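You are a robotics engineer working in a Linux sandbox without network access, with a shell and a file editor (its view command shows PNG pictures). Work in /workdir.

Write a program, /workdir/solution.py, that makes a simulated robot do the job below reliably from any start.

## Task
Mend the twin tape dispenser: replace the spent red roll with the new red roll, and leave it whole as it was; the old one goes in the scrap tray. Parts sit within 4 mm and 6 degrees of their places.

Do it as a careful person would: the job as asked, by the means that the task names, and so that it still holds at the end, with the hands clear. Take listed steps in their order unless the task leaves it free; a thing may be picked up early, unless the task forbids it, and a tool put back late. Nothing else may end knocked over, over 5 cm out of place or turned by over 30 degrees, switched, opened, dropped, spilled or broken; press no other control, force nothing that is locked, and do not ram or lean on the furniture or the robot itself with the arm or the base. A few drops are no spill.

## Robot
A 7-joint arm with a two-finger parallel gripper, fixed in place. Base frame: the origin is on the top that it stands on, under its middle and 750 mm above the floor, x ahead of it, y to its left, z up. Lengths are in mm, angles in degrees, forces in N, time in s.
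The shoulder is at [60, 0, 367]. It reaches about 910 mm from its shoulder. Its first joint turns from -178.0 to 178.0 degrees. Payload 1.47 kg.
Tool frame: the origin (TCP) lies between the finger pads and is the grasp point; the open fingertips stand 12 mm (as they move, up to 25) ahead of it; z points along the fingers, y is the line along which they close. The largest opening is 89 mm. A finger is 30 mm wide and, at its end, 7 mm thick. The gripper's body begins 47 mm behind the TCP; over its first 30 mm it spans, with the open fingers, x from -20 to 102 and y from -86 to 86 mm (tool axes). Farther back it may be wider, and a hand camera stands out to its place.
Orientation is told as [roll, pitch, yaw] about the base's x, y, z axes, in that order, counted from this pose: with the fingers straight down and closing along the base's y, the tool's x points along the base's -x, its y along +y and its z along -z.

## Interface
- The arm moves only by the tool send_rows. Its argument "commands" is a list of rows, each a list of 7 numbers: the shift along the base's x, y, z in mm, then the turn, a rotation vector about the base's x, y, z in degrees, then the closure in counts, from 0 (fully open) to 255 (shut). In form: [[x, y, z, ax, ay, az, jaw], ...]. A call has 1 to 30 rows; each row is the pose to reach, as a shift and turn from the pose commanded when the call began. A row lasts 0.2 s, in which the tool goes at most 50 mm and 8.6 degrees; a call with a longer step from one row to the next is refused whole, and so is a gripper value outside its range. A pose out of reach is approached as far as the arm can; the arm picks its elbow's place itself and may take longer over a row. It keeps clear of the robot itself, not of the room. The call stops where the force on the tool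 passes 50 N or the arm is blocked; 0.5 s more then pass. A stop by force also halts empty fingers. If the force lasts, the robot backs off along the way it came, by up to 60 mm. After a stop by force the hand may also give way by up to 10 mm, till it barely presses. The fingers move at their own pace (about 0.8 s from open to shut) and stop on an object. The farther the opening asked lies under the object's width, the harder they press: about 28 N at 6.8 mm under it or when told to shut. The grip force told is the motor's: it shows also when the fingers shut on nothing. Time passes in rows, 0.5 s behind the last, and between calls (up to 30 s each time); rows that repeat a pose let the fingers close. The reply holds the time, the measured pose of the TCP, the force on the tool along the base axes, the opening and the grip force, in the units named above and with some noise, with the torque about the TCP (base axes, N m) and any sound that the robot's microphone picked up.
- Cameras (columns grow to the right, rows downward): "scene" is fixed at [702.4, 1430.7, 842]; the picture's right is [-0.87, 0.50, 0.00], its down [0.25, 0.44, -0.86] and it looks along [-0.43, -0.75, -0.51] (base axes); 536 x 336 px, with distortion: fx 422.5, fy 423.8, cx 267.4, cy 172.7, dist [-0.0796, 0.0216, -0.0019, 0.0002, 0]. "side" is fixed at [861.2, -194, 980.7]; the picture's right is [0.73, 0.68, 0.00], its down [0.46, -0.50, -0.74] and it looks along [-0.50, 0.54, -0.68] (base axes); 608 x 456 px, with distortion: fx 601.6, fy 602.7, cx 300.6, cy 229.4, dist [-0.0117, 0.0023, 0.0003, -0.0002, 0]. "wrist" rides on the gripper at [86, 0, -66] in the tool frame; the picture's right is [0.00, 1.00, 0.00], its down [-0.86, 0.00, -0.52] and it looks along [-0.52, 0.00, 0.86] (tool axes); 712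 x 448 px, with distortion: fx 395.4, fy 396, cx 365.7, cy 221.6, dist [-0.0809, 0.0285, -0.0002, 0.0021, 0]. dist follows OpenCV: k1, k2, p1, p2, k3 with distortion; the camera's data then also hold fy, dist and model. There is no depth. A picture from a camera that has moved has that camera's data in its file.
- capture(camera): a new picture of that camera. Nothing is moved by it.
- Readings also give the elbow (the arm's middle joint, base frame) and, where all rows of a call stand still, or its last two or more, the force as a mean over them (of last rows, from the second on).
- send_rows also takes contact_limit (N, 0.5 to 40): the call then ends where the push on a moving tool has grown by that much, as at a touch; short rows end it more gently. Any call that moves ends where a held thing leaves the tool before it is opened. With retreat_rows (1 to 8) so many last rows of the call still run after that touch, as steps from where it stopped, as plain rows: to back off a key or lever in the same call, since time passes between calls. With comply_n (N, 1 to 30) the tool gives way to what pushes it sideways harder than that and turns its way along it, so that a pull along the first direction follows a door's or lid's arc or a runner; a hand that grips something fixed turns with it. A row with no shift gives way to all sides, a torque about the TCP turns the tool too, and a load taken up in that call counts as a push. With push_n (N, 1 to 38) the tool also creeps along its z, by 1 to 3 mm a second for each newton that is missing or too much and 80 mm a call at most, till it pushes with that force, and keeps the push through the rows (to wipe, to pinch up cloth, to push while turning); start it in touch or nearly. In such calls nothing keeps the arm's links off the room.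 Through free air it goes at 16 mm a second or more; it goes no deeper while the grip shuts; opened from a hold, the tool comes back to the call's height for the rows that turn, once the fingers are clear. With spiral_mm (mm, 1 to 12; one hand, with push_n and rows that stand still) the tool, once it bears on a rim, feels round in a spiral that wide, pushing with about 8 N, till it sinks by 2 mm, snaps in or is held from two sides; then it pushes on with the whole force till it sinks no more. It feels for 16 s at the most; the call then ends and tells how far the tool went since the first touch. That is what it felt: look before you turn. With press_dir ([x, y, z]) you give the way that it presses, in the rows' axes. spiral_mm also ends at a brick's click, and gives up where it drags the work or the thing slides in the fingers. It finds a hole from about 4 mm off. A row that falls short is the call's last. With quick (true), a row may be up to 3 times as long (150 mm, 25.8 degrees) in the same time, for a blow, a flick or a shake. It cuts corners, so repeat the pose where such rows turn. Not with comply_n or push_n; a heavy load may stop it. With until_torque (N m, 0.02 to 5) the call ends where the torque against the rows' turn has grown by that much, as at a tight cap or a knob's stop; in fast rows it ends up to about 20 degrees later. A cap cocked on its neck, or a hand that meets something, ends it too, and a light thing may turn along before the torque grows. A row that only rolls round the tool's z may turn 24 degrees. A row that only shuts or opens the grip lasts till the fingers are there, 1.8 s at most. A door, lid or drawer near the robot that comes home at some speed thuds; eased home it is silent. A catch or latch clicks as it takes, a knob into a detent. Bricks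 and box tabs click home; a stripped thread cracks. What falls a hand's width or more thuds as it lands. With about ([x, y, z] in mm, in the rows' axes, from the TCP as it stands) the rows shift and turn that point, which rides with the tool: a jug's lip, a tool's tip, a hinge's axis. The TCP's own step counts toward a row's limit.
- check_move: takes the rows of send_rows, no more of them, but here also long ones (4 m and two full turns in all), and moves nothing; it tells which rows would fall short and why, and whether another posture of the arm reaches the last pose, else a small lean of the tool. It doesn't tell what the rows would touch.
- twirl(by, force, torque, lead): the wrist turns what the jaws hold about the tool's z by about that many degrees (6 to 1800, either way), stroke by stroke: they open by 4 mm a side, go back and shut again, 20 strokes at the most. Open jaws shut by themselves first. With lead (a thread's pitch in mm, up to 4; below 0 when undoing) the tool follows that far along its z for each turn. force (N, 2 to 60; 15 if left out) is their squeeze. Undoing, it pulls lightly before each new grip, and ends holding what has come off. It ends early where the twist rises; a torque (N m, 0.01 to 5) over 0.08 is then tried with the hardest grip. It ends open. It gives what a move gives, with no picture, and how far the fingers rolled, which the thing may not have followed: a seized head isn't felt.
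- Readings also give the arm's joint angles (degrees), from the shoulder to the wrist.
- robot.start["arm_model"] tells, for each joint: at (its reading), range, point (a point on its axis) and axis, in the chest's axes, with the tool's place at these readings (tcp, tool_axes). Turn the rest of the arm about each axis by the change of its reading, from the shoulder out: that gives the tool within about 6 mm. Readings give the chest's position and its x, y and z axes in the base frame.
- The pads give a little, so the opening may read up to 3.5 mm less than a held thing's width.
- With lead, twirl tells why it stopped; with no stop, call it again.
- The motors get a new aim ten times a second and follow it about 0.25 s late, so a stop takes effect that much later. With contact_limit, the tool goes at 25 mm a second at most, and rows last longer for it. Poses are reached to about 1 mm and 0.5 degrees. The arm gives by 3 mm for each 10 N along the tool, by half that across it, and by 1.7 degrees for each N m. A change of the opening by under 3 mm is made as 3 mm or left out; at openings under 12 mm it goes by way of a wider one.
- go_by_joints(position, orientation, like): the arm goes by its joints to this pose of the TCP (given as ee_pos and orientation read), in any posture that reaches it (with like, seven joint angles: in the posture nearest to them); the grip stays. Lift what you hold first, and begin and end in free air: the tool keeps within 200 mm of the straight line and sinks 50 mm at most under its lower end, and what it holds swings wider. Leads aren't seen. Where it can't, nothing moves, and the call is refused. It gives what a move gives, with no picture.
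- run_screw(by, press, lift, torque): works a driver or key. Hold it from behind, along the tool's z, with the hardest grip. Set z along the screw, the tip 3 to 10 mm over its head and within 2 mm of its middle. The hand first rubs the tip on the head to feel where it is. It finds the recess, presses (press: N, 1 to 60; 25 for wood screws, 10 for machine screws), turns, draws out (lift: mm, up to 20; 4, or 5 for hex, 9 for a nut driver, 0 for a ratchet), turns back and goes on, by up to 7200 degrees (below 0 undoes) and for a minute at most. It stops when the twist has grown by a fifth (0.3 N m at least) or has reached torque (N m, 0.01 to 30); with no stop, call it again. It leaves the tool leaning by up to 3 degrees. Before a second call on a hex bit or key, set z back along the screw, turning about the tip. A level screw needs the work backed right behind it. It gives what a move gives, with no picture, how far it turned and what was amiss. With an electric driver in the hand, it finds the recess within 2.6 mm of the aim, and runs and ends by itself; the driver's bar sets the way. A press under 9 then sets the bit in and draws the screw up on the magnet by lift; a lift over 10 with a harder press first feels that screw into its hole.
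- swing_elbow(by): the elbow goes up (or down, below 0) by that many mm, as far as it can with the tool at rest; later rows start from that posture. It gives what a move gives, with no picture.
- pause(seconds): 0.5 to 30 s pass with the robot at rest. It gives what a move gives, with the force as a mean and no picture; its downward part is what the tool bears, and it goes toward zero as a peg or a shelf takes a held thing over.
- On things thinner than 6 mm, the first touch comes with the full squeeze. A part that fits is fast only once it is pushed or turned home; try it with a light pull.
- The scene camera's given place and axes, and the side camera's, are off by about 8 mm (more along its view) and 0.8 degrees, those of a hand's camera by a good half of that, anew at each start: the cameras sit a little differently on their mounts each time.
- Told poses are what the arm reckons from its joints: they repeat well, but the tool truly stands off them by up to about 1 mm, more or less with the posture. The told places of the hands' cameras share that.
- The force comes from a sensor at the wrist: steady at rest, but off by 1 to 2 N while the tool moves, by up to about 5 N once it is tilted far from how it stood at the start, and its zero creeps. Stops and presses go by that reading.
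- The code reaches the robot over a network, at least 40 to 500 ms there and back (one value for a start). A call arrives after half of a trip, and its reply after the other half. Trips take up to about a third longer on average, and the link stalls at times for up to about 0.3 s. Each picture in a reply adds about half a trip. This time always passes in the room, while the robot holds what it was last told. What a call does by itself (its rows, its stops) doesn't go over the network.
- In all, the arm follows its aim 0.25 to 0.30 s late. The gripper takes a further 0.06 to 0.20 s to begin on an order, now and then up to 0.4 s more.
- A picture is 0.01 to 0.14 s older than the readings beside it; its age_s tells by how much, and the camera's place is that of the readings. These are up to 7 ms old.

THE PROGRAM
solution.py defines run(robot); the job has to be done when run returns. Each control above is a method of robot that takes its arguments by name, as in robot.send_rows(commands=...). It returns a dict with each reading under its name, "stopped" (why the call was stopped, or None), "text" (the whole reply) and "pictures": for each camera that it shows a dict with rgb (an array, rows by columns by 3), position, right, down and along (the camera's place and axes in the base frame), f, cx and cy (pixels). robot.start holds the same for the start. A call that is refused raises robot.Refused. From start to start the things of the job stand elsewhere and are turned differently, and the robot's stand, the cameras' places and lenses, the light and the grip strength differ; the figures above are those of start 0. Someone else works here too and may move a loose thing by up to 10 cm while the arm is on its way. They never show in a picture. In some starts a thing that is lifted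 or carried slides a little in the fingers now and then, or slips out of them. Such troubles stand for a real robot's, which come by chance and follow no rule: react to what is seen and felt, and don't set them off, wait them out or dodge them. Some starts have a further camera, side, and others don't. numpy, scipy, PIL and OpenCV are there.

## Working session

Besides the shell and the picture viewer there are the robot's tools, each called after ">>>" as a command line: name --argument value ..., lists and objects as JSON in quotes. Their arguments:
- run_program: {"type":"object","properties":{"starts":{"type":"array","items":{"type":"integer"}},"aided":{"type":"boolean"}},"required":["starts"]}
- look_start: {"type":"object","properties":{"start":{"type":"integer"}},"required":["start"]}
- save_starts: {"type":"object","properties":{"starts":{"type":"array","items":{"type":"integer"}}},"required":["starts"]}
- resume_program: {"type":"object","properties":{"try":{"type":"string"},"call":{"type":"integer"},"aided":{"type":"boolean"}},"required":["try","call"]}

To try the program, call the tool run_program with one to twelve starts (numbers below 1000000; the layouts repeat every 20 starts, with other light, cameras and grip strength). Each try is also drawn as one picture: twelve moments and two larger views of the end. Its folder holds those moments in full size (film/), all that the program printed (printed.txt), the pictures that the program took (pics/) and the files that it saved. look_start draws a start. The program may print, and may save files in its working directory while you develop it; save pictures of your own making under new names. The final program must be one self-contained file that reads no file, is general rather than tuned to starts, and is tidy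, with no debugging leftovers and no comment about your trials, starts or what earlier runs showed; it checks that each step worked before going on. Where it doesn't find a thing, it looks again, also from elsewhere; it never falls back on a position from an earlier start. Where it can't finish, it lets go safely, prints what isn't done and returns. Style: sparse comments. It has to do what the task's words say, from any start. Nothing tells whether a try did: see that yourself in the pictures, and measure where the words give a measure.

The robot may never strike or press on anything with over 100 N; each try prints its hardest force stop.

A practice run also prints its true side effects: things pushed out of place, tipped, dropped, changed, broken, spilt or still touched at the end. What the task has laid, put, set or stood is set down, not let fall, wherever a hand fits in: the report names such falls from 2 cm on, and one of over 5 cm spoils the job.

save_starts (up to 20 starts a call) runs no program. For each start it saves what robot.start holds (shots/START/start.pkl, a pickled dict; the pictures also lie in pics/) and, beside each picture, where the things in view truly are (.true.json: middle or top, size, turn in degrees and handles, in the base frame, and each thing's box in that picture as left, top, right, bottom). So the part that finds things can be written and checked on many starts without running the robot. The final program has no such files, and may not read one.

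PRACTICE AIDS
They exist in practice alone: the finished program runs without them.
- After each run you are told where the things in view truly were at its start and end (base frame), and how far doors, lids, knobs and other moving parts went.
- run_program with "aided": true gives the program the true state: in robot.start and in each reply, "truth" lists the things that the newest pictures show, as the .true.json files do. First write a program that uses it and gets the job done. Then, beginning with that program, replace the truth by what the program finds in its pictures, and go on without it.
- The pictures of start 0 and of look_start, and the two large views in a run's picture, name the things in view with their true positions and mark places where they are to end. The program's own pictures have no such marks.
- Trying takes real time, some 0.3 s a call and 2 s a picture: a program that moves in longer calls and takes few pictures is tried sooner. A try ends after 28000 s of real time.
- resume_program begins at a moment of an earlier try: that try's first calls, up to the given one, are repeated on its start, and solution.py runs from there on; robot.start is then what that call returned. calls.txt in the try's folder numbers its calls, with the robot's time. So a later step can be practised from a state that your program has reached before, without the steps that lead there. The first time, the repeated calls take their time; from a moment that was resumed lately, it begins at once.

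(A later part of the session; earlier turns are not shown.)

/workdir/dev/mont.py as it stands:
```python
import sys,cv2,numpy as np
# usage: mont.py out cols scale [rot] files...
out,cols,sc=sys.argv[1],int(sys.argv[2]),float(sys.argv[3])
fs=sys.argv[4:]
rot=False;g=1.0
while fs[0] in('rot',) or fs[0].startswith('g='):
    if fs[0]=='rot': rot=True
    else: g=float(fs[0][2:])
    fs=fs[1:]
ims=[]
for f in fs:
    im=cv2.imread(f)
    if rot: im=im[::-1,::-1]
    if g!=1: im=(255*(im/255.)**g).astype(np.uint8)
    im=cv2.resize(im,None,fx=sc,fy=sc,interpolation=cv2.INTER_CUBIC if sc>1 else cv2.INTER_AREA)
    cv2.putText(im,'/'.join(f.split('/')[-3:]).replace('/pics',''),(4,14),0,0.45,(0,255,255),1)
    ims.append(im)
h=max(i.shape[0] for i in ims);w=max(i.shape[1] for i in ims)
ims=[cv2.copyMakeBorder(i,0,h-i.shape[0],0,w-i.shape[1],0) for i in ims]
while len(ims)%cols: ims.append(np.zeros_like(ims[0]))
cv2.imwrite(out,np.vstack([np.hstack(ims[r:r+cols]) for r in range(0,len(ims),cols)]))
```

>>> resume_program --try "007_start0" --call 199 --aided true

```text
start 0: the program ran to its end; ended at 421 s after 111 calls; force stops 0; side effects: none; picture: runs/008_start0/film.png
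truly, at the start (base frame, mm): ribbed spool middle [180.0, 391.0, 54.0], turned 64.0 degrees; ribbed spool middle [180.0, 329.0, 54.0], turned 67.0 degrees; green roll middle [180.0, 391.0, 54.0], turned 64.0 degrees; spool clip middle [180.0, 391.0, 74.0], turned 90.0 degrees; red roll middle [240.0, 200.0, 20.0], turned 159.0 degrees; spool clip middle [180.0, 329.0, 74.0], turned 90.0 degrees; dust hood middle [179.0, 360.0, 77.0], turned 90.0 degrees; spent red roll middle [180.0, 329.0, 54.0], turned 67.0 degrees; scrap tray top [190.0, 522.0, 14.0], turned 90.0 degrees; twin tape dispenser middle [200.0, 360.0, 37.0], turned 90.0 degrees; tape work board middle [180.0, 380.0, 5.0], turned 90.0 degrees; scrap tray middle [190.0, 522.0, 24.0], turned 90.0 degrees
truly, at the end (base frame, mm): ribbed spool middle [177.0, 383.0, 54.0], turned -178.0 degrees; ribbed spool middle [-83.0, 301.0, 21.0], turned -169.0 degrees; green roll middle [177.0, 383.0, 54.0], turned -178.0 degrees; spool clip middle [177.0, 384.0, 74.0], turned 92.0 degrees; red roll middle [-83.0, 301.0, 21.0], turned -84.0 degrees; spool clip middle [140.0, 249.0, 27.0], turned 90.0 degrees; dust hood middle [176.0, 358.0, 90.0], turned 92.0 degrees; spent red roll middle [159.0, 521.0, 24.0], turned 161.0 degrees; scrap tray top [190.0, 521.0, 14.0], turned 90.0 degrees; twin tape dispenser middle [198.0, 354.0, 37.0], turned 92.0 degrees; tape work board middle [180.0, 380.0, 5.0], turned 90.0 degrees; scrap tray middle [190.0, 521.0, 24.0], turned 90.0 degrees; tape dispenser middle [16.0, 174.0, 22.0], turned 91.0 degrees; full tape roll middle [-64.0, 350.0, 6.0], turned 87.0 degrees; tape dispenser leaflet middle [-80.0, 706.0, 133.0], turned 84.0 degrees; blue cleaning cloth middle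 [163.0, 646.0, -147.0], its own corners [[306.0, 520.0, -147.0], [292.0, 780.0, -147.0], [29.0, 768.0, -147.0], [43.0, 509.0, -146.0]], 100% lying open
truly, parts that move: top pedestal drawer slides from 0 (shut) to 405 (open) mm: 0 at the start, 0 to 0 on the way, 0 at the end; cable hatch flap turns from 0 (shut) to 100 (open) degrees: 37 at the start, 37 to 37 on the way, 37 at the end
UE spool clip [177.0, 384.0, 74.0] 93.0 0 [57.0, 91.0]
    TRUE spool clip [140.0, 249.0, 27.0] 90.0 0 [10.0, 44.0]
    TRUE dust hood [179.0, 359.0, 99.0] 90.0 0 [63.0, 134.0]
 t 403.7 p [179.2, 359.8, 144.3] o [0.3, 0.2, 179.8] F [0.5, 0.4, 2.5] T [-0.16, 0.11, -0.02] w 10.1 g 28.0  ['mf: [0.44, 0.11, 2.2]']
 t 405.1 p [179.6, 359.7, 143.2] o [0.3, 0.2, 179.8] F [0.9, 1.2, 4.4] T [-0.2, 0.06, 0.01] w 10.1 g 27.7  ['mf: [0.73, 0.96, 4.45]']
 t 406.5 p [179.8, 360.3, 142.6] o [0.4, 0.2, 179.8] F [1.2, 1.7, 5.4] T [-0.27, -0.01, 0.05] w 10.1 g 28.0  ['mf: [0.93, 1.44, 5.88]']
 t 407.8 p [179.8, 360.6, 142.1] o [0.3, 0.2, 179.7] F [-0.3, 2.1, 7.1] T [-0.33, 0.11, -0.05] w 10.4 g 27.5  ['mf: [-0.33, 1.88, 6.98]']
 t 409.2 p [179.7, 361.4, 141.2] o [0.4, 0.2, 179.8] F [-0.3, 2.3, 8.3] T [-0.38, 0.1, -0.06] w 10.4 g 28.1  ['mf: [-0.28, 2.29, 8.24]']
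 t 410.6 p [179.9, 362.1, 140.1] o [0.4, 0.2, 179.8] F [-0.6, 2.7, 9.4] T [-0.42, 0.14, -0.08] w 10.8 g 28.1  ['mf: [-0.64, 2.79, 9.34]']
 t 411.9 p [179.6, 362.6, 139.3] o [0.3, 0.2, 179.8] F [0.6, 3.4, 9.0] T [-0.36, -0.05, 0.05] w 10.8 g 28.0  ['mf: [0.32, 3.18, 9.79]']
 t 413.3 p [179.5, 361.7, 137.0] o [0.4, 0.4, -180.0] F [0.8, 2.6, 10.4] T [-0.45, 0.34, 0.1] w 11.2 g 27.9  ['mf: [0.09, 1.75, 10.97]']
 t 414.6 p [179.2, 362.0, 136.6] o [0.3, 0.4, -179.8] F [-0.4, 1.6, 13.0] T [-0.52, 0.04, 0.19] w 11.2 g 28.0  ['mf: [0.05, 1.9, 12.2]']
 t 416.0 p [179.3, 362.2, 136.0] o [0.3, 0.4, -179.6] F [-1.1, 2.1, 13.7] T [-0.31, -0.03, 0.24] w 11.5 g 27.5  ['mf: [-1.79, 0.68, 16.42]']
    TRUE ribbed spool [177.0, 383.0, 54.0] -178.0 90 [39.0, 69.0]
    TRUE ribbed spool [-83.0, 301.0, 21.0] -169.0 151 [-8.0, 50.0]
    TRUE spool clip [177.0, 384.0, 74.0] 92.0 0 [57.0, 91.0]
    TRUE spool clip [140.0, 249.0, 27.0] 90.0 0 [10.0, 44.0]
    TRUE dust hood [179.0, 358.0, 91.0] 91.0 7 [48.0, 134.0]
    TRUE twin tape dispenser [198.0, 354.0, 37.0] 92.0 0 [10.0, 64.0]
grip 34 t 419.0 p [179.7, 361.7, 137.2] o [0.9, 0.5, -179.6] F [0.9, -0.1, 0.2] T [0.04, 0.11, 0.0] w 33.5 g 0.0  ['mf: [0.75, -0.11, 0.61]']
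 t 420.1 p [178.9, 358.4, 190.2] o [-0.3, 0.0, 179.8] F [0.7, 0.0, 0.0] T [0.0, 0.11, -0.01] w 33.5 g 0.1  []
    TRUE ribbed spool [177.0, 383.0, 54.0] -178.0 90 [39.0, 69.0]
    TRUE ribbed spool [-83.0, 301.0, 21.0] -169.0 151 [-8.0, 50.0]
    TRUE spool clip [177.0, 384.0, 74.0] 92.0 0 [57.0, 91.0]
    TRUE spool clip [140.0, 249.0, 27.0] 90.0 0 [10.0, 44.0]
    TRUE dust hood [176.0, 358.0, 90.0] 92.0 9 [43.0, 136.0]
```

```bash
cd /workdir; R=runs/008_start0; head -75 $R/printed.txt | sed -E 's/ T \[[^]]*\]//; s/ o \[[^]]*\]//' | cut -c1-150 | grep -v 'clip\|hood\|, 38[0-9].0, 54' | head -52; P=$R/pics;  F=($(ls $P/*wrist.png)); echo ${#F[@]};  python3 dev/mont.py /tmp/a.png 4 0.6 rot g=0.6 ${F[@]:0:16}
```

```text
 t 270.2 p [171.4, 326.8, 109.2] F [0.8, 0.1, 0.3] w 29.9 g 27.8  []
grip 42 t 271.6 p [171.4, 326.8, 109.2] F [0.6, 0.1, 0.2] w 41.8 g 0.1  ['mf: [0.67, 0.04, 0.24]']
    TRUE ribbed spool [171.0, 328.0, 75.0] 162.0 180 [51.0, 99.0]
    TRUE red roll [171.0, 328.0, 74.0] -112.0 0 [64.0, 83.0]
    TRUE spent red roll [158.0, 522.0, 24.0] 162.0 180 [14.0, 33.0]
    TRUE twin tape dispenser [199.0, 359.0, 37.0] 90.0 0 [10.0, 64.0]
 t 272.9 p [171.5, 327.2, 133.4] F [0.6, -0.3, -0.2] w 41.8 g 0.0  []
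grip 9 t 274.5 p [171.6, 327.5, 133.6] F [0.6, -0.1, 0.0] w 9.4 g 0.0  ['mf: [0.56, -0.01, 0.05]']
 t 278.5 p [172.0, 328.5, 115.6] F [0.6, -0.2, 0.6] w 9.4 g 0.1 STOP []
 t 280.3 p [172.0, 328.8, 115.5] F [0.8, -0.2, 4.6] w 9.4 g 0.1  ['mf: [0.69, -0.32, 4.55]']
 t 281.7 p [172.0, 328.9, 115.5] F [0.5, -1.3, 7.5] w 9.4 g 0.1  ['mf: [0.48, -1.28, 7.45]']
 t 283.1 p [172.0, 329.0, 115.4] F [0.3, -2.5, 10.3] w 9.4 g 0.2  ['mf: [0.19, -2.47, 10.37]']
 t 284.4 p [172.1, 329.0, 114.9] F [-0.5, -4.2, 15.7] w 9.4 g 0.1  ['mf: [-0.55, -4.51, 15.75]']
 t 285.8 p [172.2, 329.1, 114.8] F [-0.6, -5.6, 18.6] w 9.4 g 0.0  ['mf: [-0.87, -5.62, 18.62]']
 t 287.2 p [172.3, 329.3, 114.7] F [-1.2, -7.6, 24.1] w 9.4 g 0.2  ['mf: [-1.36, -7.69, 24.03]']
 t 288.6 p [172.4, 329.4, 113.9] F [-1.4, -7.6, 24.4] w 9.4 g 0.5  ['mf: [-1.48, -7.7, 24.49]', 'heard: snap']
    TRUE ribbed spool [172.0, 329.0, 73.0] 162.0 180 [49.0, 98.0]
    TRUE red roll [172.0, 329.0, 73.0] -112.0 0 [64.0, 83.0]
    TRUE spent red roll [159.0, 522.0, 24.0] 162.0 180 [14.0, 33.0]
 t 290.0 p [171.4, 327.6, 155.0] F [0.8, 0.0, -0.1] w 9.4 g 0.1  []
grip 66 t 291.6 p [171.6, 328.0, 155.1] F [0.7, 0.1, 0.2] w 65.9 g 0.1  ['mf: [0.64, -0.01, 0.09]']
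    TRUE ribbed spool [171.0, 328.0, 74.0] 162.0 180 [50.0, 98.0]
    TRUE red roll [171.0, 328.0, 74.0] -112.0 0 [64.0, 83.0]
 t 294.2 p [221.4, 327.9, 158.6] F [0.1, -0.1, 0.1] w 65.9 g 0.1  []
 t 296.3 p [221.6, 327.3, 108.7] F [0.2, 0.1, -0.2] w 65.9 g 0.0  []
 t 299.6 p [199.5, 327.2, 94.3] F [1.7, -1.6, 0.8] w 65.9 g 0.1 STOP []
grip 0 t 301.7 p [199.3, 327.5, 94.7] F [0.1, 0.1, -0.2] w 0.0 g 19.9  ['mf: [1.14, 0.18, 0.57]']
    TRUE ribbed spool [-78.0, 298.0, 22.0] 178.0 153 [-9.0, 53.0]
    TRUE red roll [-78.0, 298.0, 22.0] -91.0 27 [-4.0, 47.0]
 t 303.1 p [199.4, 327.3, 155.3] F [0.6, 0.4, 0.0] w 0.0 g 20.2  []
    TRUE ribbed spool [-83.0, 303.0, 21.0] -176.0 151 [-8.0, 51.0]
    TRUE red roll [-83.0, 303.0, 21.0] -87.0 29 [-3.0, 46.0]
 t 307.0 p [239.7, 429.9, 170.4] F [0.8, -0.1, -0.1] w 0.0 g 19.9  []
 t 310.1 p [223.1, 522.5, 144.1] F [0.5, -0.1, -0.2] w 0.0 g 20.2  []
 t 312.4 p [222.8, 522.1, 64.5] F [0.5, -0.1, -0.2] w 0.0 g 20.1  []
 t 316.0 p [222.6, 522.2, 44.4] F [0.3, 0.1, 0.1] w 0.0 g 20.3  []
grip 66 t 318.1 p [222.6, 522.1, 44.4] F [0.4, -0.1, -0.1] w 65.5 g 0.0  ['mf: [0.26, 0.0, -0.05]']
 t 320.2 p [249.9, 522.0, 86.4] F [0.4, -0.2, -0.3] w 65.5 g 0.0  []
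    TRUE spent red roll [159.0, 521.0, 24.0] 161.0 180 [14.0, 33.0]
 t 325.0 p [-83.4, 302.6, 130.9] F [0.4, -0.2, -0.3] w 65.5 g 0.0  []
grip 34 t 326.4 p [-83.2, 303.0, 130.9] F [0.5, -0.2, 0.1] w 33.5 g 0.0  ['mf: [0.55, -0.13, -0.08]']
 t 332.1 p [-83.6, 303.3, 64.5] F [0.5, 0.1, 0.7] w 33.5 g 0.1  []
    TRUE ribbed spool [-83.0, 303.0, 21.0] -176.0 152 [-8.0, 51.0]
    TRUE red roll [-83.0, 303.0, 21.0] -88.0 28 [-2.0, 45.0]
grip 0 t 334.1 p [-83.6, 304.0, 66.3] F [1.7, -0.4, 6.7] w 0.0 g 21.8  ['mf: [1.29, -0.32, 4.91]']
    TRUE ribbed spool [-83.0, 303.0, 21.0] -166.0 151 [-9.0, 51.0]
    TRUE red roll [-83.0, 303.0, 21.0] -84.0 29 [-2.0, 45.0]
 t 335.6 p [-83.5, 303.2, 117.7] F [0.5, -0.1, -0.1] w 0.0 g 22.7 STOP ['stopped in row 3: the held thing left the tool; the commanded pose is now the
 t 338.9 p [179.0, 328.5, 160.3] F [1.0, -0.3, -0.1] w 0.0 g 22.6  []
    TRUE ribbed spool [-83.0, 301.0, 21.0] -169.0 151 [-8.0, 50.0]
    TRUE red roll [-83.0, 301.0, 21.0] -84.0 29 [0.0, 43.0]
 t 340.5 p [179.2, 328.2, 115.3] F [0.8, -0.2, -0.1] w 0.0 g 22.3  []
36
```

View /tmp/a.png

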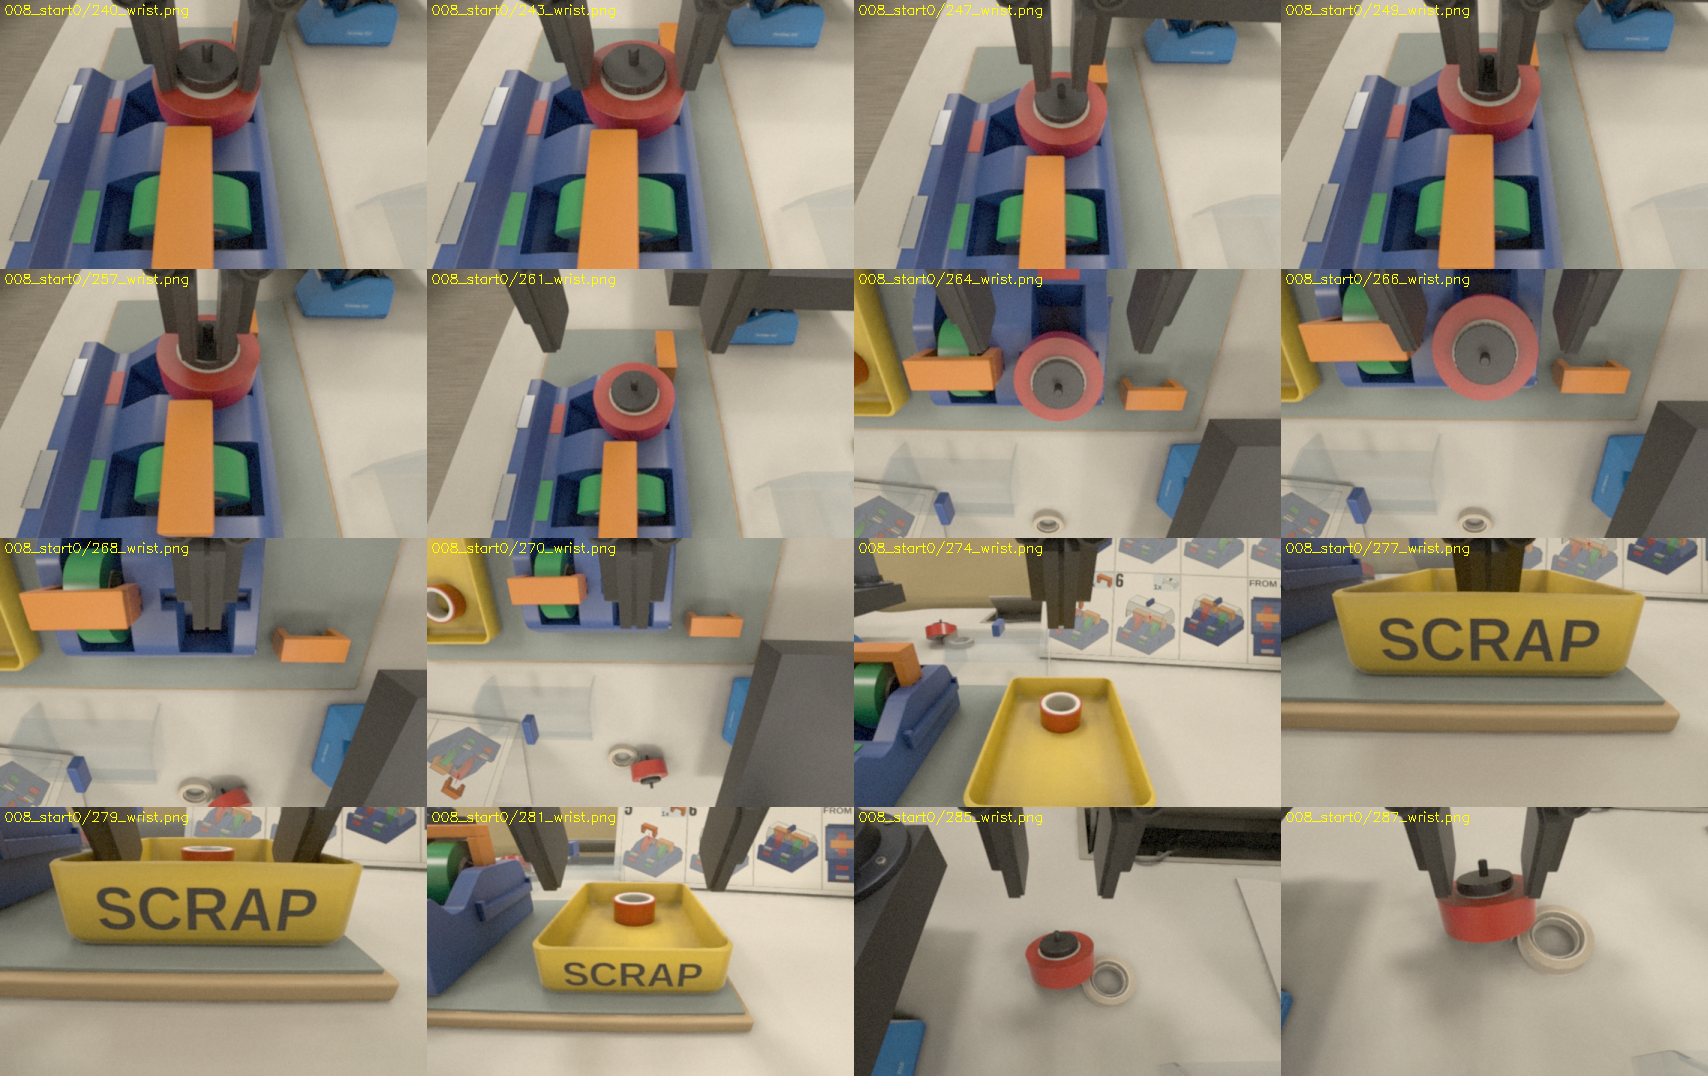

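```bash
cd /workdir
python3 - <<'E'
import cv2,numpy as np
def crop(f,x0,y0,x1,y1,s,g=0.55):
    im=cv2.imread(f); im=(255*(im/255.)**g).astype(np.uint8)
    c=cv2.resize(im[y0:y1,x0:x1],None,fx=s,fy=s,interpolation=cv2.INTER_CUBIC)
    for x in range((x0//20+1)*20,x1,20):
        cv2.line(c,(int((x-x0+.5)*s),0),(int((x-x0+.5)*s),8),(0,255,255),1); cv2.putText(c,str(x),(int((x-x0)*s)-10,20),0,0.35,(0,255,255),1)
    for y in range((y0//20+1)*20,y1,20):
        cv2.line(c,(0,int((y-y0+.5)*s)),(8,int((y-y0+.5)*s)),(0,255,255),1); cv2.putText(c,str(y),(10,int((y-y0)*s)+4),0,0.35,(0,255,255),1)
    return c
cv2.imwrite('/tmp/a.png',np.hstack([crop('runs/004_start0/pics/118_wrist.png',80,20,480,380,2.4),crop('runs/004_start0/pics/113_wrist.png',200,20,660,380,2.4)]))
E
```

```text
(no output)
```

View /tmp/a.png

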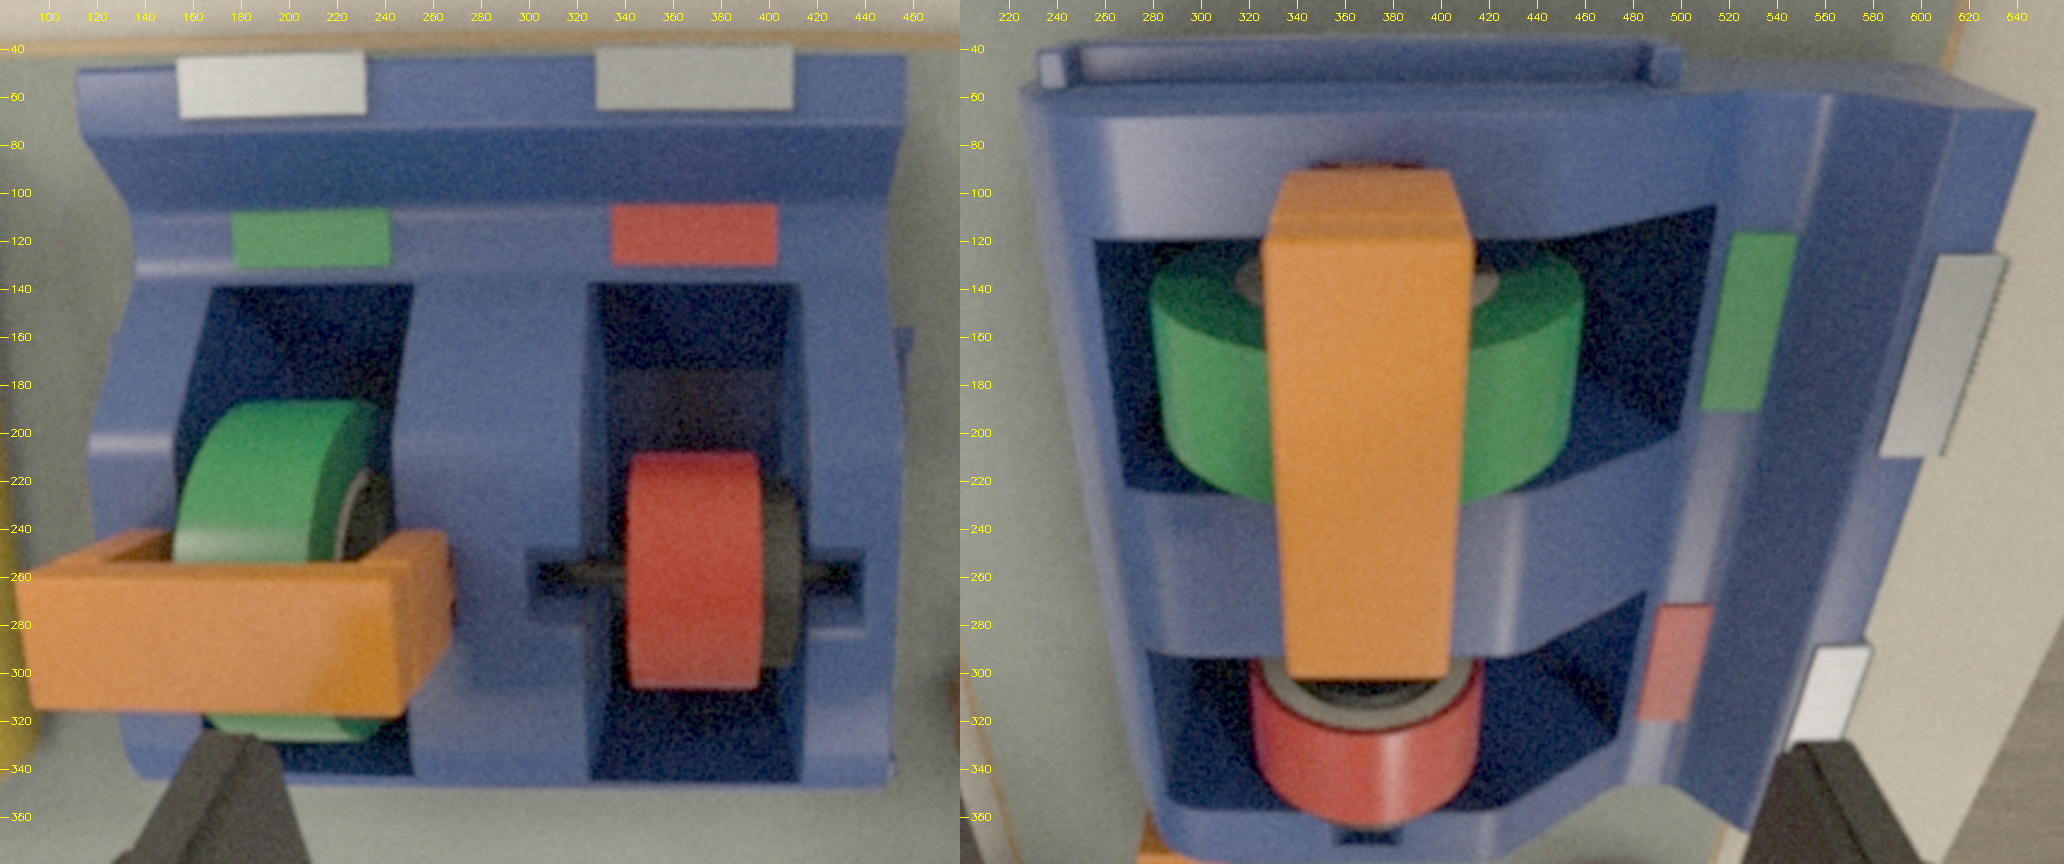

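```bash
cd /workdir; cat > dev/tri.py <<'E'
import json,numpy as np,cv2
from scipy.optimize import least_squares
from scipy.spatial.transform import Rotation as Rot
def cam(f):
    j=json.load(open(f)); j['R']=np.array([j['right'],j['down'],j['along']]).T; j['position']=np.array(j['position']); return j
def proj(c,P,d):
    R=c['R']@Rot.from_rotvec(d[3:],degrees=True).as_matrix(); o=c['position']+c['R']@d[:3]
    q=(np.atleast_2d(P)-o)@R; x,y=q[:,0]/q[:,2],q[:,1]/q[:,2]; k1,k2,p1,p2,k3=c['dist']; r=x*x+y*y; g=1+r*(k1+r*k2)
    return np.c_[c['f']*(x*g+2*p1*x*y+p2*(r+2*x*x))+c['cx'],c['fy']*(y*g+p1*(r+2*y*y)+2*p2*x*y)+c['cy']]
A=cam('runs/004_start0/pics/118_wrist.json');B=cam('runs/004_start0/pics/113_wrist.json')
L=lambda x,y:np.array([80+x/2.4-.5,20+y/2.4-.5]); Rr=lambda x,y:np.array([200+(x-960)/2.4-.5,20+y/2.4-.5])
pts={'gl fo':((232,211),(1797,233)),'gl fi':((391,209),(1761,410)),'gl bi':((391,264),(1702,409)),'gl bo':((235,267),(1731,233)),
'rl fi':((611,206),(1714,605)),'rl fo':((777,205),(1687,721)),'rl bo':((777,265),(1638,720)),'rl bi':((612,265),(1659,605)),
'gb fo':((177,57),(2005,255)),'gb fi':((365,51),(1940,456)),'gb bi':((367,115),(1880,456)),'gb bo':((179,119),(1938,255)),
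'rb fi':((595,48),(1869,646)),'rb bi':((596,109),(1816,646)),'gw fo':((212,285),(1716,205)),'gw fi':((414,284),(1679,432)),'gw bi':((414,775),(1124,488)),
'rw fi':((588,283),(1646,591)),'rw fo':((798,283),(1616,738)),'rw bi':((590,780),(1146,650)),'rw bo':((800,780),(1170,806)),
'cl fo':((16,572),(1473,240)),'cl fi':((406,568),(1449,679)),'cl bi':((402,714),(1287,679)),'cl bo':((33,709),(1263,240)),'front':((77,70),(2035,112)),
'knee gw i':((394,440),(1530,492)),'knee o':((92,445),(1560,118)),'valley':((136,212),(1830,95))}
W=lambda p:np.array([199.3-p[1],359.3+p[0],p[2]])
names=list(pts)
def res(v):
    d=v[:6];P=v[6:].reshape(-1,3);r=[d[:3]/4,d[3:]/.45]
    for n,p in zip(names,P):
        w=0.2 if n[:2] in('kn','va') else 1
        r+=[w*(proj(A,W(p),d)[0]-L(*pts[n][0])),w*(proj(B,W(p),d)[0]-Rr(*pts[n][1]))]
    c=P[[names.index('cl '+k) for k in('fo','fi','bi','bo')]]
    r.append((c.mean(0)-[31,20,91])/.4)
    return np.concatenate(r)
s=least_squares(res,np.r_[np.zeros(6),np.tile([0,0,50.],len(names))],loss='soft_l1')
print(s.x[:6].round(2),np.abs(s.fun).mean())
for n,p in zip(names,s.x[6:].reshape(-1,3)): print(n,p.round(1),end='; ')
d=s.x[:6]
def onz(c,uv,z):
    return least_squares(lambda p:proj(c,W([*p,z]),d)[0]-uv,[0,0]).x.round(1)
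print()
for n,q in {'slot in f':(528,548),'slot in b':(528,628),'slot out f':(864,548),'slot out b':(864,625),'well in':(580,548),'well out':(808,548),'side':(898,548),'backknee':(850,700)}.items(): print(n,onz(A,L(*q),64))
for n,q in {'roll l':(628,570),'roll r':(763,570),}.items(): print(n,onz(A,L(*q),72.5))
print('flange',onz(A,L(799,570),69),'axle',onz(A,L(538,575),55),onz(A,L(850,575),55), onz(A,L(600,563),54),onz(A,L(600,585),54))
for n,q in {'ledge a':(1038,48),'ledge b':(1072,48),'ledge c':(1648,45),'ledge d':(1680,48)}.items(): print(n,onz(B,Rr(*q),46))
print('backknee',onz(B,Rr(1110,170),64), 'back',onz(B,Rr(1025,95),52))
E
python3 dev/tri.py
```

```text
[-0.27 -4.34  1.79  0.63 -0.2  -0.14] 0.23654869965787123
gl fo [ 45.1 -37.8  46.9]; gl fi [ 18.6 -38.1  46.8]; gl bi [ 18.8 -29.2  47.1]; gl bo [ 45.1 -28.7  47.2]; rl fi [-17.3 -38.1  47. ]; rl fo [-44.  -38.4  46.8]; rl bo [-44.1 -29.1  46.4]; rl bi [-17.4 -28.8  46.8]; gb fo [ 46.3 -59.   59.3]; gb fi [ 17.8 -59.4  59.2]; gb bi [ 17.8 -50.4  59.4]; gb bo [ 46.3 -50.   59.9]; rb fi [-16.2 -59.1  59. ]; rb bi [-16.3 -50.6  58.8]; gw fo [ 48.9 -25.8  47.8]; gw fi [ 15.1 -26.2  47.3]; gw bi [14.5 52.7 62.9]; rw fi [-13.6 -25.8  48. ]; rw fo [-47.6 -25.9  47.3]; rw bi [-14.3  53.2  62.4]; rw bo [-48.3  53.   62.8]; cl fo [56.2 11.1 91.2]; cl fi [ 5.1 10.4 89.9]; cl bi [ 6.3 29.1 91.4]; cl bo [56.3 29.4 91.6]; front [ 63.  -57.9  57.9]; knee gw i [14.3 -2.  63.3]; knee o [62.1 -1.1 63.6]; valley [ 62.6 -38.4  45.7]; 
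slot in f [-5.7 14.1]
slot in b [-5.3 26.8]
slot out f [-56.7  13.8]
slot out b [-57.2  26. ]
well in [-13.6  14. ]
well out [-48.2  13.8]
side [-61.9  13.8]
backknee [-55.5  38.4]
roll l [-21.5  15.1]
roll r [-40.8  15. ]
flange [-46.4  15.9] axle [-5.6 20.9] [-56.3  20.6] [-15.6  19.1] [-15.6  22.8]
ledge a [67.9 61.2]
ledge b [67.8 56.9]
ledge c [ 68.1 -14.4]
ledge d [ 67.8 -18.4]
backknee [56.6 49.2] back [63.1 61.7]
```

```bash
cd /workdir; cat > dev/proto.py <<'E'
import json
import numpy as np
from scipy.spatial.transform import Rotation as Rot
R0 = np.diag([-1.0, 1.0, -1.0]); UP = np.array([0, 0, 1.0])
def tool(roll=0, pitch=0, yaw=0): return Rot.from_euler('xyz', [roll, pitch, yaw], degrees=True).as_matrix() @ R0
def rotv(v): return Rot.from_rotvec(np.asarray(v, float), degrees=True).as_matrix()
def vec(R): return Rot.from_matrix(R).as_rotvec(degrees=True)
def aim(az, lean=0): return tool(0, lean, az - 180)
def wrap(a): return (a + 180) % 360 - 180
def tip(w): return np.interp(w, [0, 20, 40, 55, 70, 89], [25, 25.3, 24.2, 22.1, 18.5, 12])
def at(C, R, w, d, s=0): return np.array(C, float) - R[:, 2] * (tip(w) - d) + R[:, 0] * s
def azim(R): return np.degrees(np.arctan2(R[1, 1], R[0, 1])) + 90
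class Fail(Exception): pass
class Arm:
    def __init__(s, robot):
        s.robot = robot; s.take(robot.start); s.jaw = 0; s.p = s.pos.copy(); s.R = s.rot.copy(); s.log = []; s.known = {}
    def take(s, r):
        s.r = r; s.pos = np.array(r['ee_pos'], float); s.rot = tool(*r['orientation'])
        s.force = np.array(r['ft_force'], float); s.width = r['grip_width']
        ex = [l[:150] for l in r['text'].split('\n') if l.startswith(('heard', 'out of', 'stopped')) and 'changed by as much' not in l]
        if ex: print('      ', r['time_s'], ex, s.force)
        return r
    def path(s, poses, **kw):
        for i in range(0, len(poses), 15 if not kw else 30):
            part = poses[i:i + (15 if not kw else 30)]
            r = s.take(s.robot.send_rows(commands=[[*map(float, p - s.p), *map(float, vec(R @ s.R.T)), int(s.jaw)] for p, R in part], **kw))
            if r['stopped'] or 'out of reach' in r['text']:
                d = part[-1][0] - s.p
                if kw and r['stopped'] and 'changed by as much' in r['stopped']: s.p = s.p + d * ((s.pos - s.p) @ d) / (d @ d)
                else: s.p = s.pos.copy(); s.R = s.rot.copy(); raise Fail(r['stopped'] or 'reach')
                return False
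            s.p, s.R = part[-1]
        return True
    def move(s, p=None, R=None, step=40, **kw):
        p = s.p if p is None else np.array(p, float); R = s.R if R is None else R
        rad = np.degrees(np.arctan2(p[1], p[0] - 60))
        turn = wrap(azim(R) - rad) - wrap(azim(s.R) - rad)
        rest = vec(s.R.T @ rotv([0, 0, -turn]) @ R)
        n = max(1, int(np.ceil(max(np.linalg.norm(p - s.p) / step, np.hypot(turn, np.linalg.norm(rest)) / 7.5))))
        return s.path([(s.p + (p - s.p) * k / n, rotv([0, 0, turn * k / n]) @ s.R @ rotv(rest * k / n)) for k in range(1, n + 1)], **kw)
    def exact(s, p, R=None):
        p = np.array(p, float); s.move(p, R); e0 = p - s.pos
        s.move(s.p + e0); e1 = p - s.pos
        print('      trim', e0.round(1), e1.round(1))
    def by(s, d, **kw): return s.move(s.p + d, **kw)
    def touch(s, p, step=3, f=3.5): return not s.by(np.array(p) - s.pos, step=step, contact_limit=f)
    def grip(s, mm):
        s.jaw = int(np.clip(round(255 * (1 - mm / 88.9)), 0, 255))
        s.take(s.robot.send_rows(commands=[[0, 0, 0, 0, 0, 0, s.jaw]]))
    def close(s, w):
        s.grip(0); print('      closed', s.width, s.r['grasp_force'], s.force)
        if abs(s.width - w) > 2.5: raise Fail('grip %s' % s.width)
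    def see(s, tag, cam='wrist'):
        r = s.robot.capture(camera=cam); s.take(r); s.learn(r)
        s.log.append(dict(tag=tag, cam=cam, pos=r['ee_pos'], ori=r['orientation'], width=r['grip_width'], t=r['time_s'], truth=r['truth'], at=list(map(float, r['pictures'][cam]['position']))))
        json.dump(s.log, open('log.json', 'w'))
    def learn(s, r):
        for t in r['truth']:
            if 'centre' not in t or 'size' not in t: continue
            n = t['name']; c = np.array(t['centre'])
            if n in ('ribbed spool', 'spool clip'):
                g = s.known.get('green roll')
                if g is None or np.linalg.norm(c[:2] - g['centre'][:2]) < 8 and c[2] < 78: continue
            o = s.known.get(n)
            if o and n not in ('ribbed spool', 'spool clip', 'dust hood', 'red roll', 'spent red roll') and np.linalg.norm(c - o['centre']) > 1.9: print('   MOVED', n, o['centre'], t['centre'], t['yaw'])
            s.known[n] = t
    def c(s, n): return np.array(s.known[n]['centre'])
    def hand(s, tag, n):
        s.see(tag); t = s.known[n]
        print('  ', tag, s.r['time_s'], 'in hand', ((s.c(n) - s.pos) @ s.rot).round(1), 'yaw', t['yaw'], 'tilt', t['tilt'], 'w', s.width, 'j', s.r['joint angles'])
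    def show(s, tag, n):
        s.see(tag); t = s.known[n]; print('  ', tag, s.r['time_s'], n, t['centre'], t['yaw'], t['tilt']); return s.c(n)
    def press(s):
        for k in range(12):
            if 'snap' in s.r['text'] or 'click' in s.r['text']: return True
            if s.force[2] > 38: break
            s.by([0, 0, -1.7])
        print('   NO CLICK', s.force, s.pos); raise Fail('press')
    def pull(s):
        for k in range(10):
            f = s.force[2]; s.by([0, 0, 1.7])
            if 'pop' in s.r['text']: print('      pop after', f); return
        raise Fail('pull')
def run(robot):
    a = Arm(robot); a.learn(robot.start); a.learn(robot.start)
    try: job(a)
    except Fail as e:
        print('FAILED', e); a.see('fail'); a.robot.pause(seconds=2); a.see('fail2'); a.see('fail3', 'scene')
        for n in ('ribbed spool', 'spool clip', 'dust hood', 'red roll', 'spent red roll'): print(n, a.known[n]['centre'], a.known[n]['tilt'])
def job(a):
    g, o = a.c('green roll'), a.c('spent red roll')
    yaw = round(np.degrees(np.arctan2(*(g - o)[1::-1])))
    F = rotv([0, 0, yaw]); O = (g + o) / 2 - F @ [0, 20, 54]
    W = lambda x, y, z: O + F @ [x, y, z]
    A = lambda az, lean=0: aim(yaw + az, lean)
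    def lane():
        return a.c('green roll') - F @ [62, 0, 0]
    a.move([a.p[0], a.p[1], 330]); a.move(W(20, -20, 300), A(-90)); a.see('over0')
    a.move(W(-30, 40, 280), A(0)); a.see('over1')
    a.move(W(130, 60, 280), A(0)); a.see('over2')
    a.move(W(0, -96, 160), A(90)); a.see('cal0')
    a.move(W(0, -70, 130), A(60, 25)); a.see('cal1')
    a.move(W(0, -40, 150), A(0)); a.see('cal2')
    a.move(W(0, -10, 150), A(-90, -20)); a.see('cal3')
    a.move(W(0, 0, 160), A(-90)); a.see('cal4')
    print('HOOD'); a.grip(30); c = a.c('dust hood')
    a.exact(c + UP * 70, A(-90)); c = a.show('hood near', 'dust hood'); a.touch(c + UP * 45.5); a.close(10); a.hand('hood grip', 'dust hood'); a.pull()
    a.by(UP * 65); a.hand('hood up', 'dust hood'); a.move(W(275, 70, 190), A(0)); a.move(W(275, 70, 92)); a.hand('hood low', 'dust hood')
    a.touch(W(275, 70, 70), 2); a.grip(30); a.by(UP * 60); a.show('hood parked', 'dust hood'); a.by(UP * 20)
    print('CLIP'); a.move(W(-31, 20, 150), A(0)); a.grip(34); c = a.show('clip far', 'spool clip')
    a.exact(c + UP * 52); c = a.show('clip near', 'spool clip'); a.touch(c + UP * 28); a.close(18); a.hand('clip grip', 'spool clip'); a.pull()
    a.by(UP * 45); a.hand('clip up', 'spool clip'); a.move(W(150, 138, 150)); a.move(W(150, 138, 56)); a.hand('clip low', 'spool clip')
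    a.touch(W(150, 138, 35), 2); a.grip(34); a.by(UP * 50); a.show('clip parked', 'spool clip'); a.by(UP * 40)
    print('OLD'); a.move(W(-31, 20, 140), A(0)); a.grip(45); c = a.show('old far', 'spent red roll')
    a.exact(c + UP * 48); c = a.show('old near', 'spent red roll'); a.touch(at(c, a.R, 37, 4)); a.close(37); a.hand('old grip', 'spent red roll')
    a.by(UP * 20, step=8); a.by(UP * 45); a.hand('old up', 'spent red roll'); t = a.c('scrap tray')
    T = lambda x, y, z: np.array([*a.c('scrap tray')[:2], 0]) + F @ [x, y, z]
    a.move(T(0, -20, 140), A(90)); a.see('tray'); a.move(T(0, -20, 63)); a.hand('old low', 'spent red roll')
    a.touch(T(0, -20, 45), 2); a.grip(47); a.by(UP * 55); a.show('old stands', 'spent red roll')
    a.move(T(0, -20, 115), A(-90)); c = a.show('old stands2', 'spent red roll')
    R = A(-90, -38); a.grip(50); a.exact(at(c, R, 37, 5, 3) - R[:, 2] * 25 + UP * 15, R); c = a.show('p1 near', 'spent red roll')
    a.touch(at(c, R, 37, 5, 3)); a.close(37); a.by(UP * 70); a.hand('p1 up', 'spent red roll')
    R = A(65, 52); p = at(T(0, 38, 38), R, 37, 5, 3); a.move(p + UP * 65, R); a.move(p + UP * 8); a.hand('p2 low', 'spent red roll')
    a.touch(p - UP * 10, 2)
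    for k in range(12):
        if 'pop' in a.r['text'] or a.pos[2] < p[2] - 5: break
        print('      push', a.force); a.by(-UP * 1.7)
    a.touch(p - UP * 9, 2); a.hand('p2 popped', 'spent red roll'); a.grip(47); a.by(-R[:, 2] * 40 + UP * 5, step=12); a.show('spool stands', 'ribbed spool'); a.by(UP * 80)
    print('NEW'); c = a.c('red roll'); l = F.T @ (c - O)
    az = 0 if l[1] < 70 else -90
    if l[0] > -135 and l[1] < 70: az = -80
    a.move(np.r_[c[:2], 165], A(az)); a.grip(74); c = a.show('new far', 'red roll')
    for k in range(3):
        a.exact(c + UP * 50); c0 = c; c = a.show('new near', 'red roll')
        if np.linalg.norm(c - c0) < 3: break
        print('   NUDGED')
    a.touch(at(c, a.R, 54, 6)); a.close(54); a.by(UP * 115); a.hand('new up', 'red roll')
    s = lane() + F @ [-4, 3, 19.5]; a.move(at(s, A(0), 54, 6) + UP * 45, A(0)); a.exact(at(s, A(0), 54, 6) + UP * 10); a.hand('new low', 'red roll')
    a.touch(at(s, A(0), 54, 6) - UP * 8, 2); a.grip(66); a.by(UP * 50); s = a.show('new lies', 'red roll')
    print('SPOOL'); c = a.c('ribbed spool'); a.move(np.r_[c[:2], 140], A(0)); a.grip(44); c = a.show('spool far', 'ribbed spool')
    a.exact(c + UP * 55); c = a.show('spool near', 'ribbed spool'); a.touch(c + UP * 35.5); a.close(30); a.by(UP * 25, step=6); a.by(UP * 60); a.hand('spool up', 'ribbed spool')
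    a.move(np.r_[s[:2], 160]); a.hand('spool over', 'ribbed spool'); off = a.c('ribbed spool') - a.pos; s = a.c('red roll')
    a.exact(s + UP * 25 - off); a.hand('spool low', 'ribbed spool'); a.touch(s - off, 2); a.hand('spool in', 'ribbed spool')
    a.grip(42); a.by(UP * 24); a.grip(9); c = a.show('spool sits', 'ribbed spool'); a.exact(c + UP * 50); a.touch(c + UP * 30, 2); a.press()
    a.by(UP * 50); a.grip(63); c = a.show('clicked', 'red roll')
    print('TURN'); R = A(55, 57); p = at(c, R, 54, 6, 10)
    a.move(p - R[:, 2] * 45 + UP * 35, R); a.exact(p - R[:, 2] * 25 + UP * 16); c = a.show('p2 near', 'red roll'); p = at(c, R, 54, 6, 10)
    if a.touch(p): raise Fail('hit')
    a.close(54); a.by(UP * 55); a.hand('p2 up', 'red roll')
    R = A(-90, -33); p = at(T(0, -25, 41), R, 54, 6, 10)
    a.move(W(60, -40, 160), A(0, 0)); a.move(p + UP * 80, R); a.move(p + UP * 10); a.hand('p1 low', 'red roll'); a.touch(p - UP * 8, 2)
    a.grip(64); a.by(-R[:, 2] * 30 + UP * 20, step=12); c = a.show('new stands', 'red roll')
    a.move(c + UP * 80, A(0)); a.grip(33); c = a.show('new stands2', 'red roll'); a.exact(c + UP * 62); c = a.show('face near', 'red roll')
    a.touch(c + UP * 42.3); a.close(19); a.by(UP * 85); a.hand('face up', 'red roll')
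    s = lane(); a.move(s + UP * 112, A(-90)); a.hand('face over', 'red roll'); off = a.c('red roll') - a.pos; s = lane()
    a.exact(s + UP * 18 - off); a.hand('face low', 'red roll'); a.touch(s - off - UP * 3, 2); a.hand('face in', 'red roll'); a.grip(29); a.by(UP * 50); a.show('seated', 'red roll')
    print('CLIP'); c = a.c('spool clip'); a.move(c + UP * 130, A(0)); a.grip(34); c = a.show('clip2 far', 'spool clip')
    a.exact(c + UP * 52); c = a.show('clip2 near', 'spool clip'); a.touch(c + UP * 28); a.close(18); a.by(UP * 100); a.hand('clip2 up', 'spool clip')
    s = lane() + UP * 20; a.move(s + UP * 70); a.hand('clip2 over', 'spool clip'); off = a.c('spool clip') - a.pos; s = lane() + UP * 20
    a.exact(s + UP * 14 - off); a.hand('clip2 low', 'spool clip'); a.touch(s - off - UP * 3, 2); a.press(); a.hand('clip2 in', 'spool clip')
    a.move(np.r_[a.p[:2], a.pos[2]]); a.grip(34); a.by(UP * 55); a.show('clip on', 'spool clip')
    print('HOOD'); c = a.c('dust hood'); a.move(c + UP * 125, A(0)); a.grip(30); c = a.show('hood2 far', 'dust hood')
    a.exact(c + UP * 70); c = a.show('hood2 near', 'dust hood'); a.touch(c + UP * 45.5); a.close(10); a.by(UP * 110); a.hand('hood2 up', 'dust hood')
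    s = lane() + F @ [31, 1, 23]; a.move(s + UP * 113, A(-90)); a.hand('hood2 over', 'dust hood'); off = a.c('dust hood') - a.pos; s = lane() + F @ [31, 1, 23]
    a.exact(s + UP * 35 - off); a.hand('hood2 low', 'dust hood'); a.touch(s - off - UP * 3, 2); a.press(); a.hand('hood2 in', 'dust hood')
    a.move(np.r_[a.p[:2], a.pos[2]]); a.grip(30); a.by(UP * 55); a.show('hood on', 'dust hood'); print('DONE')
E
cp dev/proto.py solution.py
```

```text
(no output)
```

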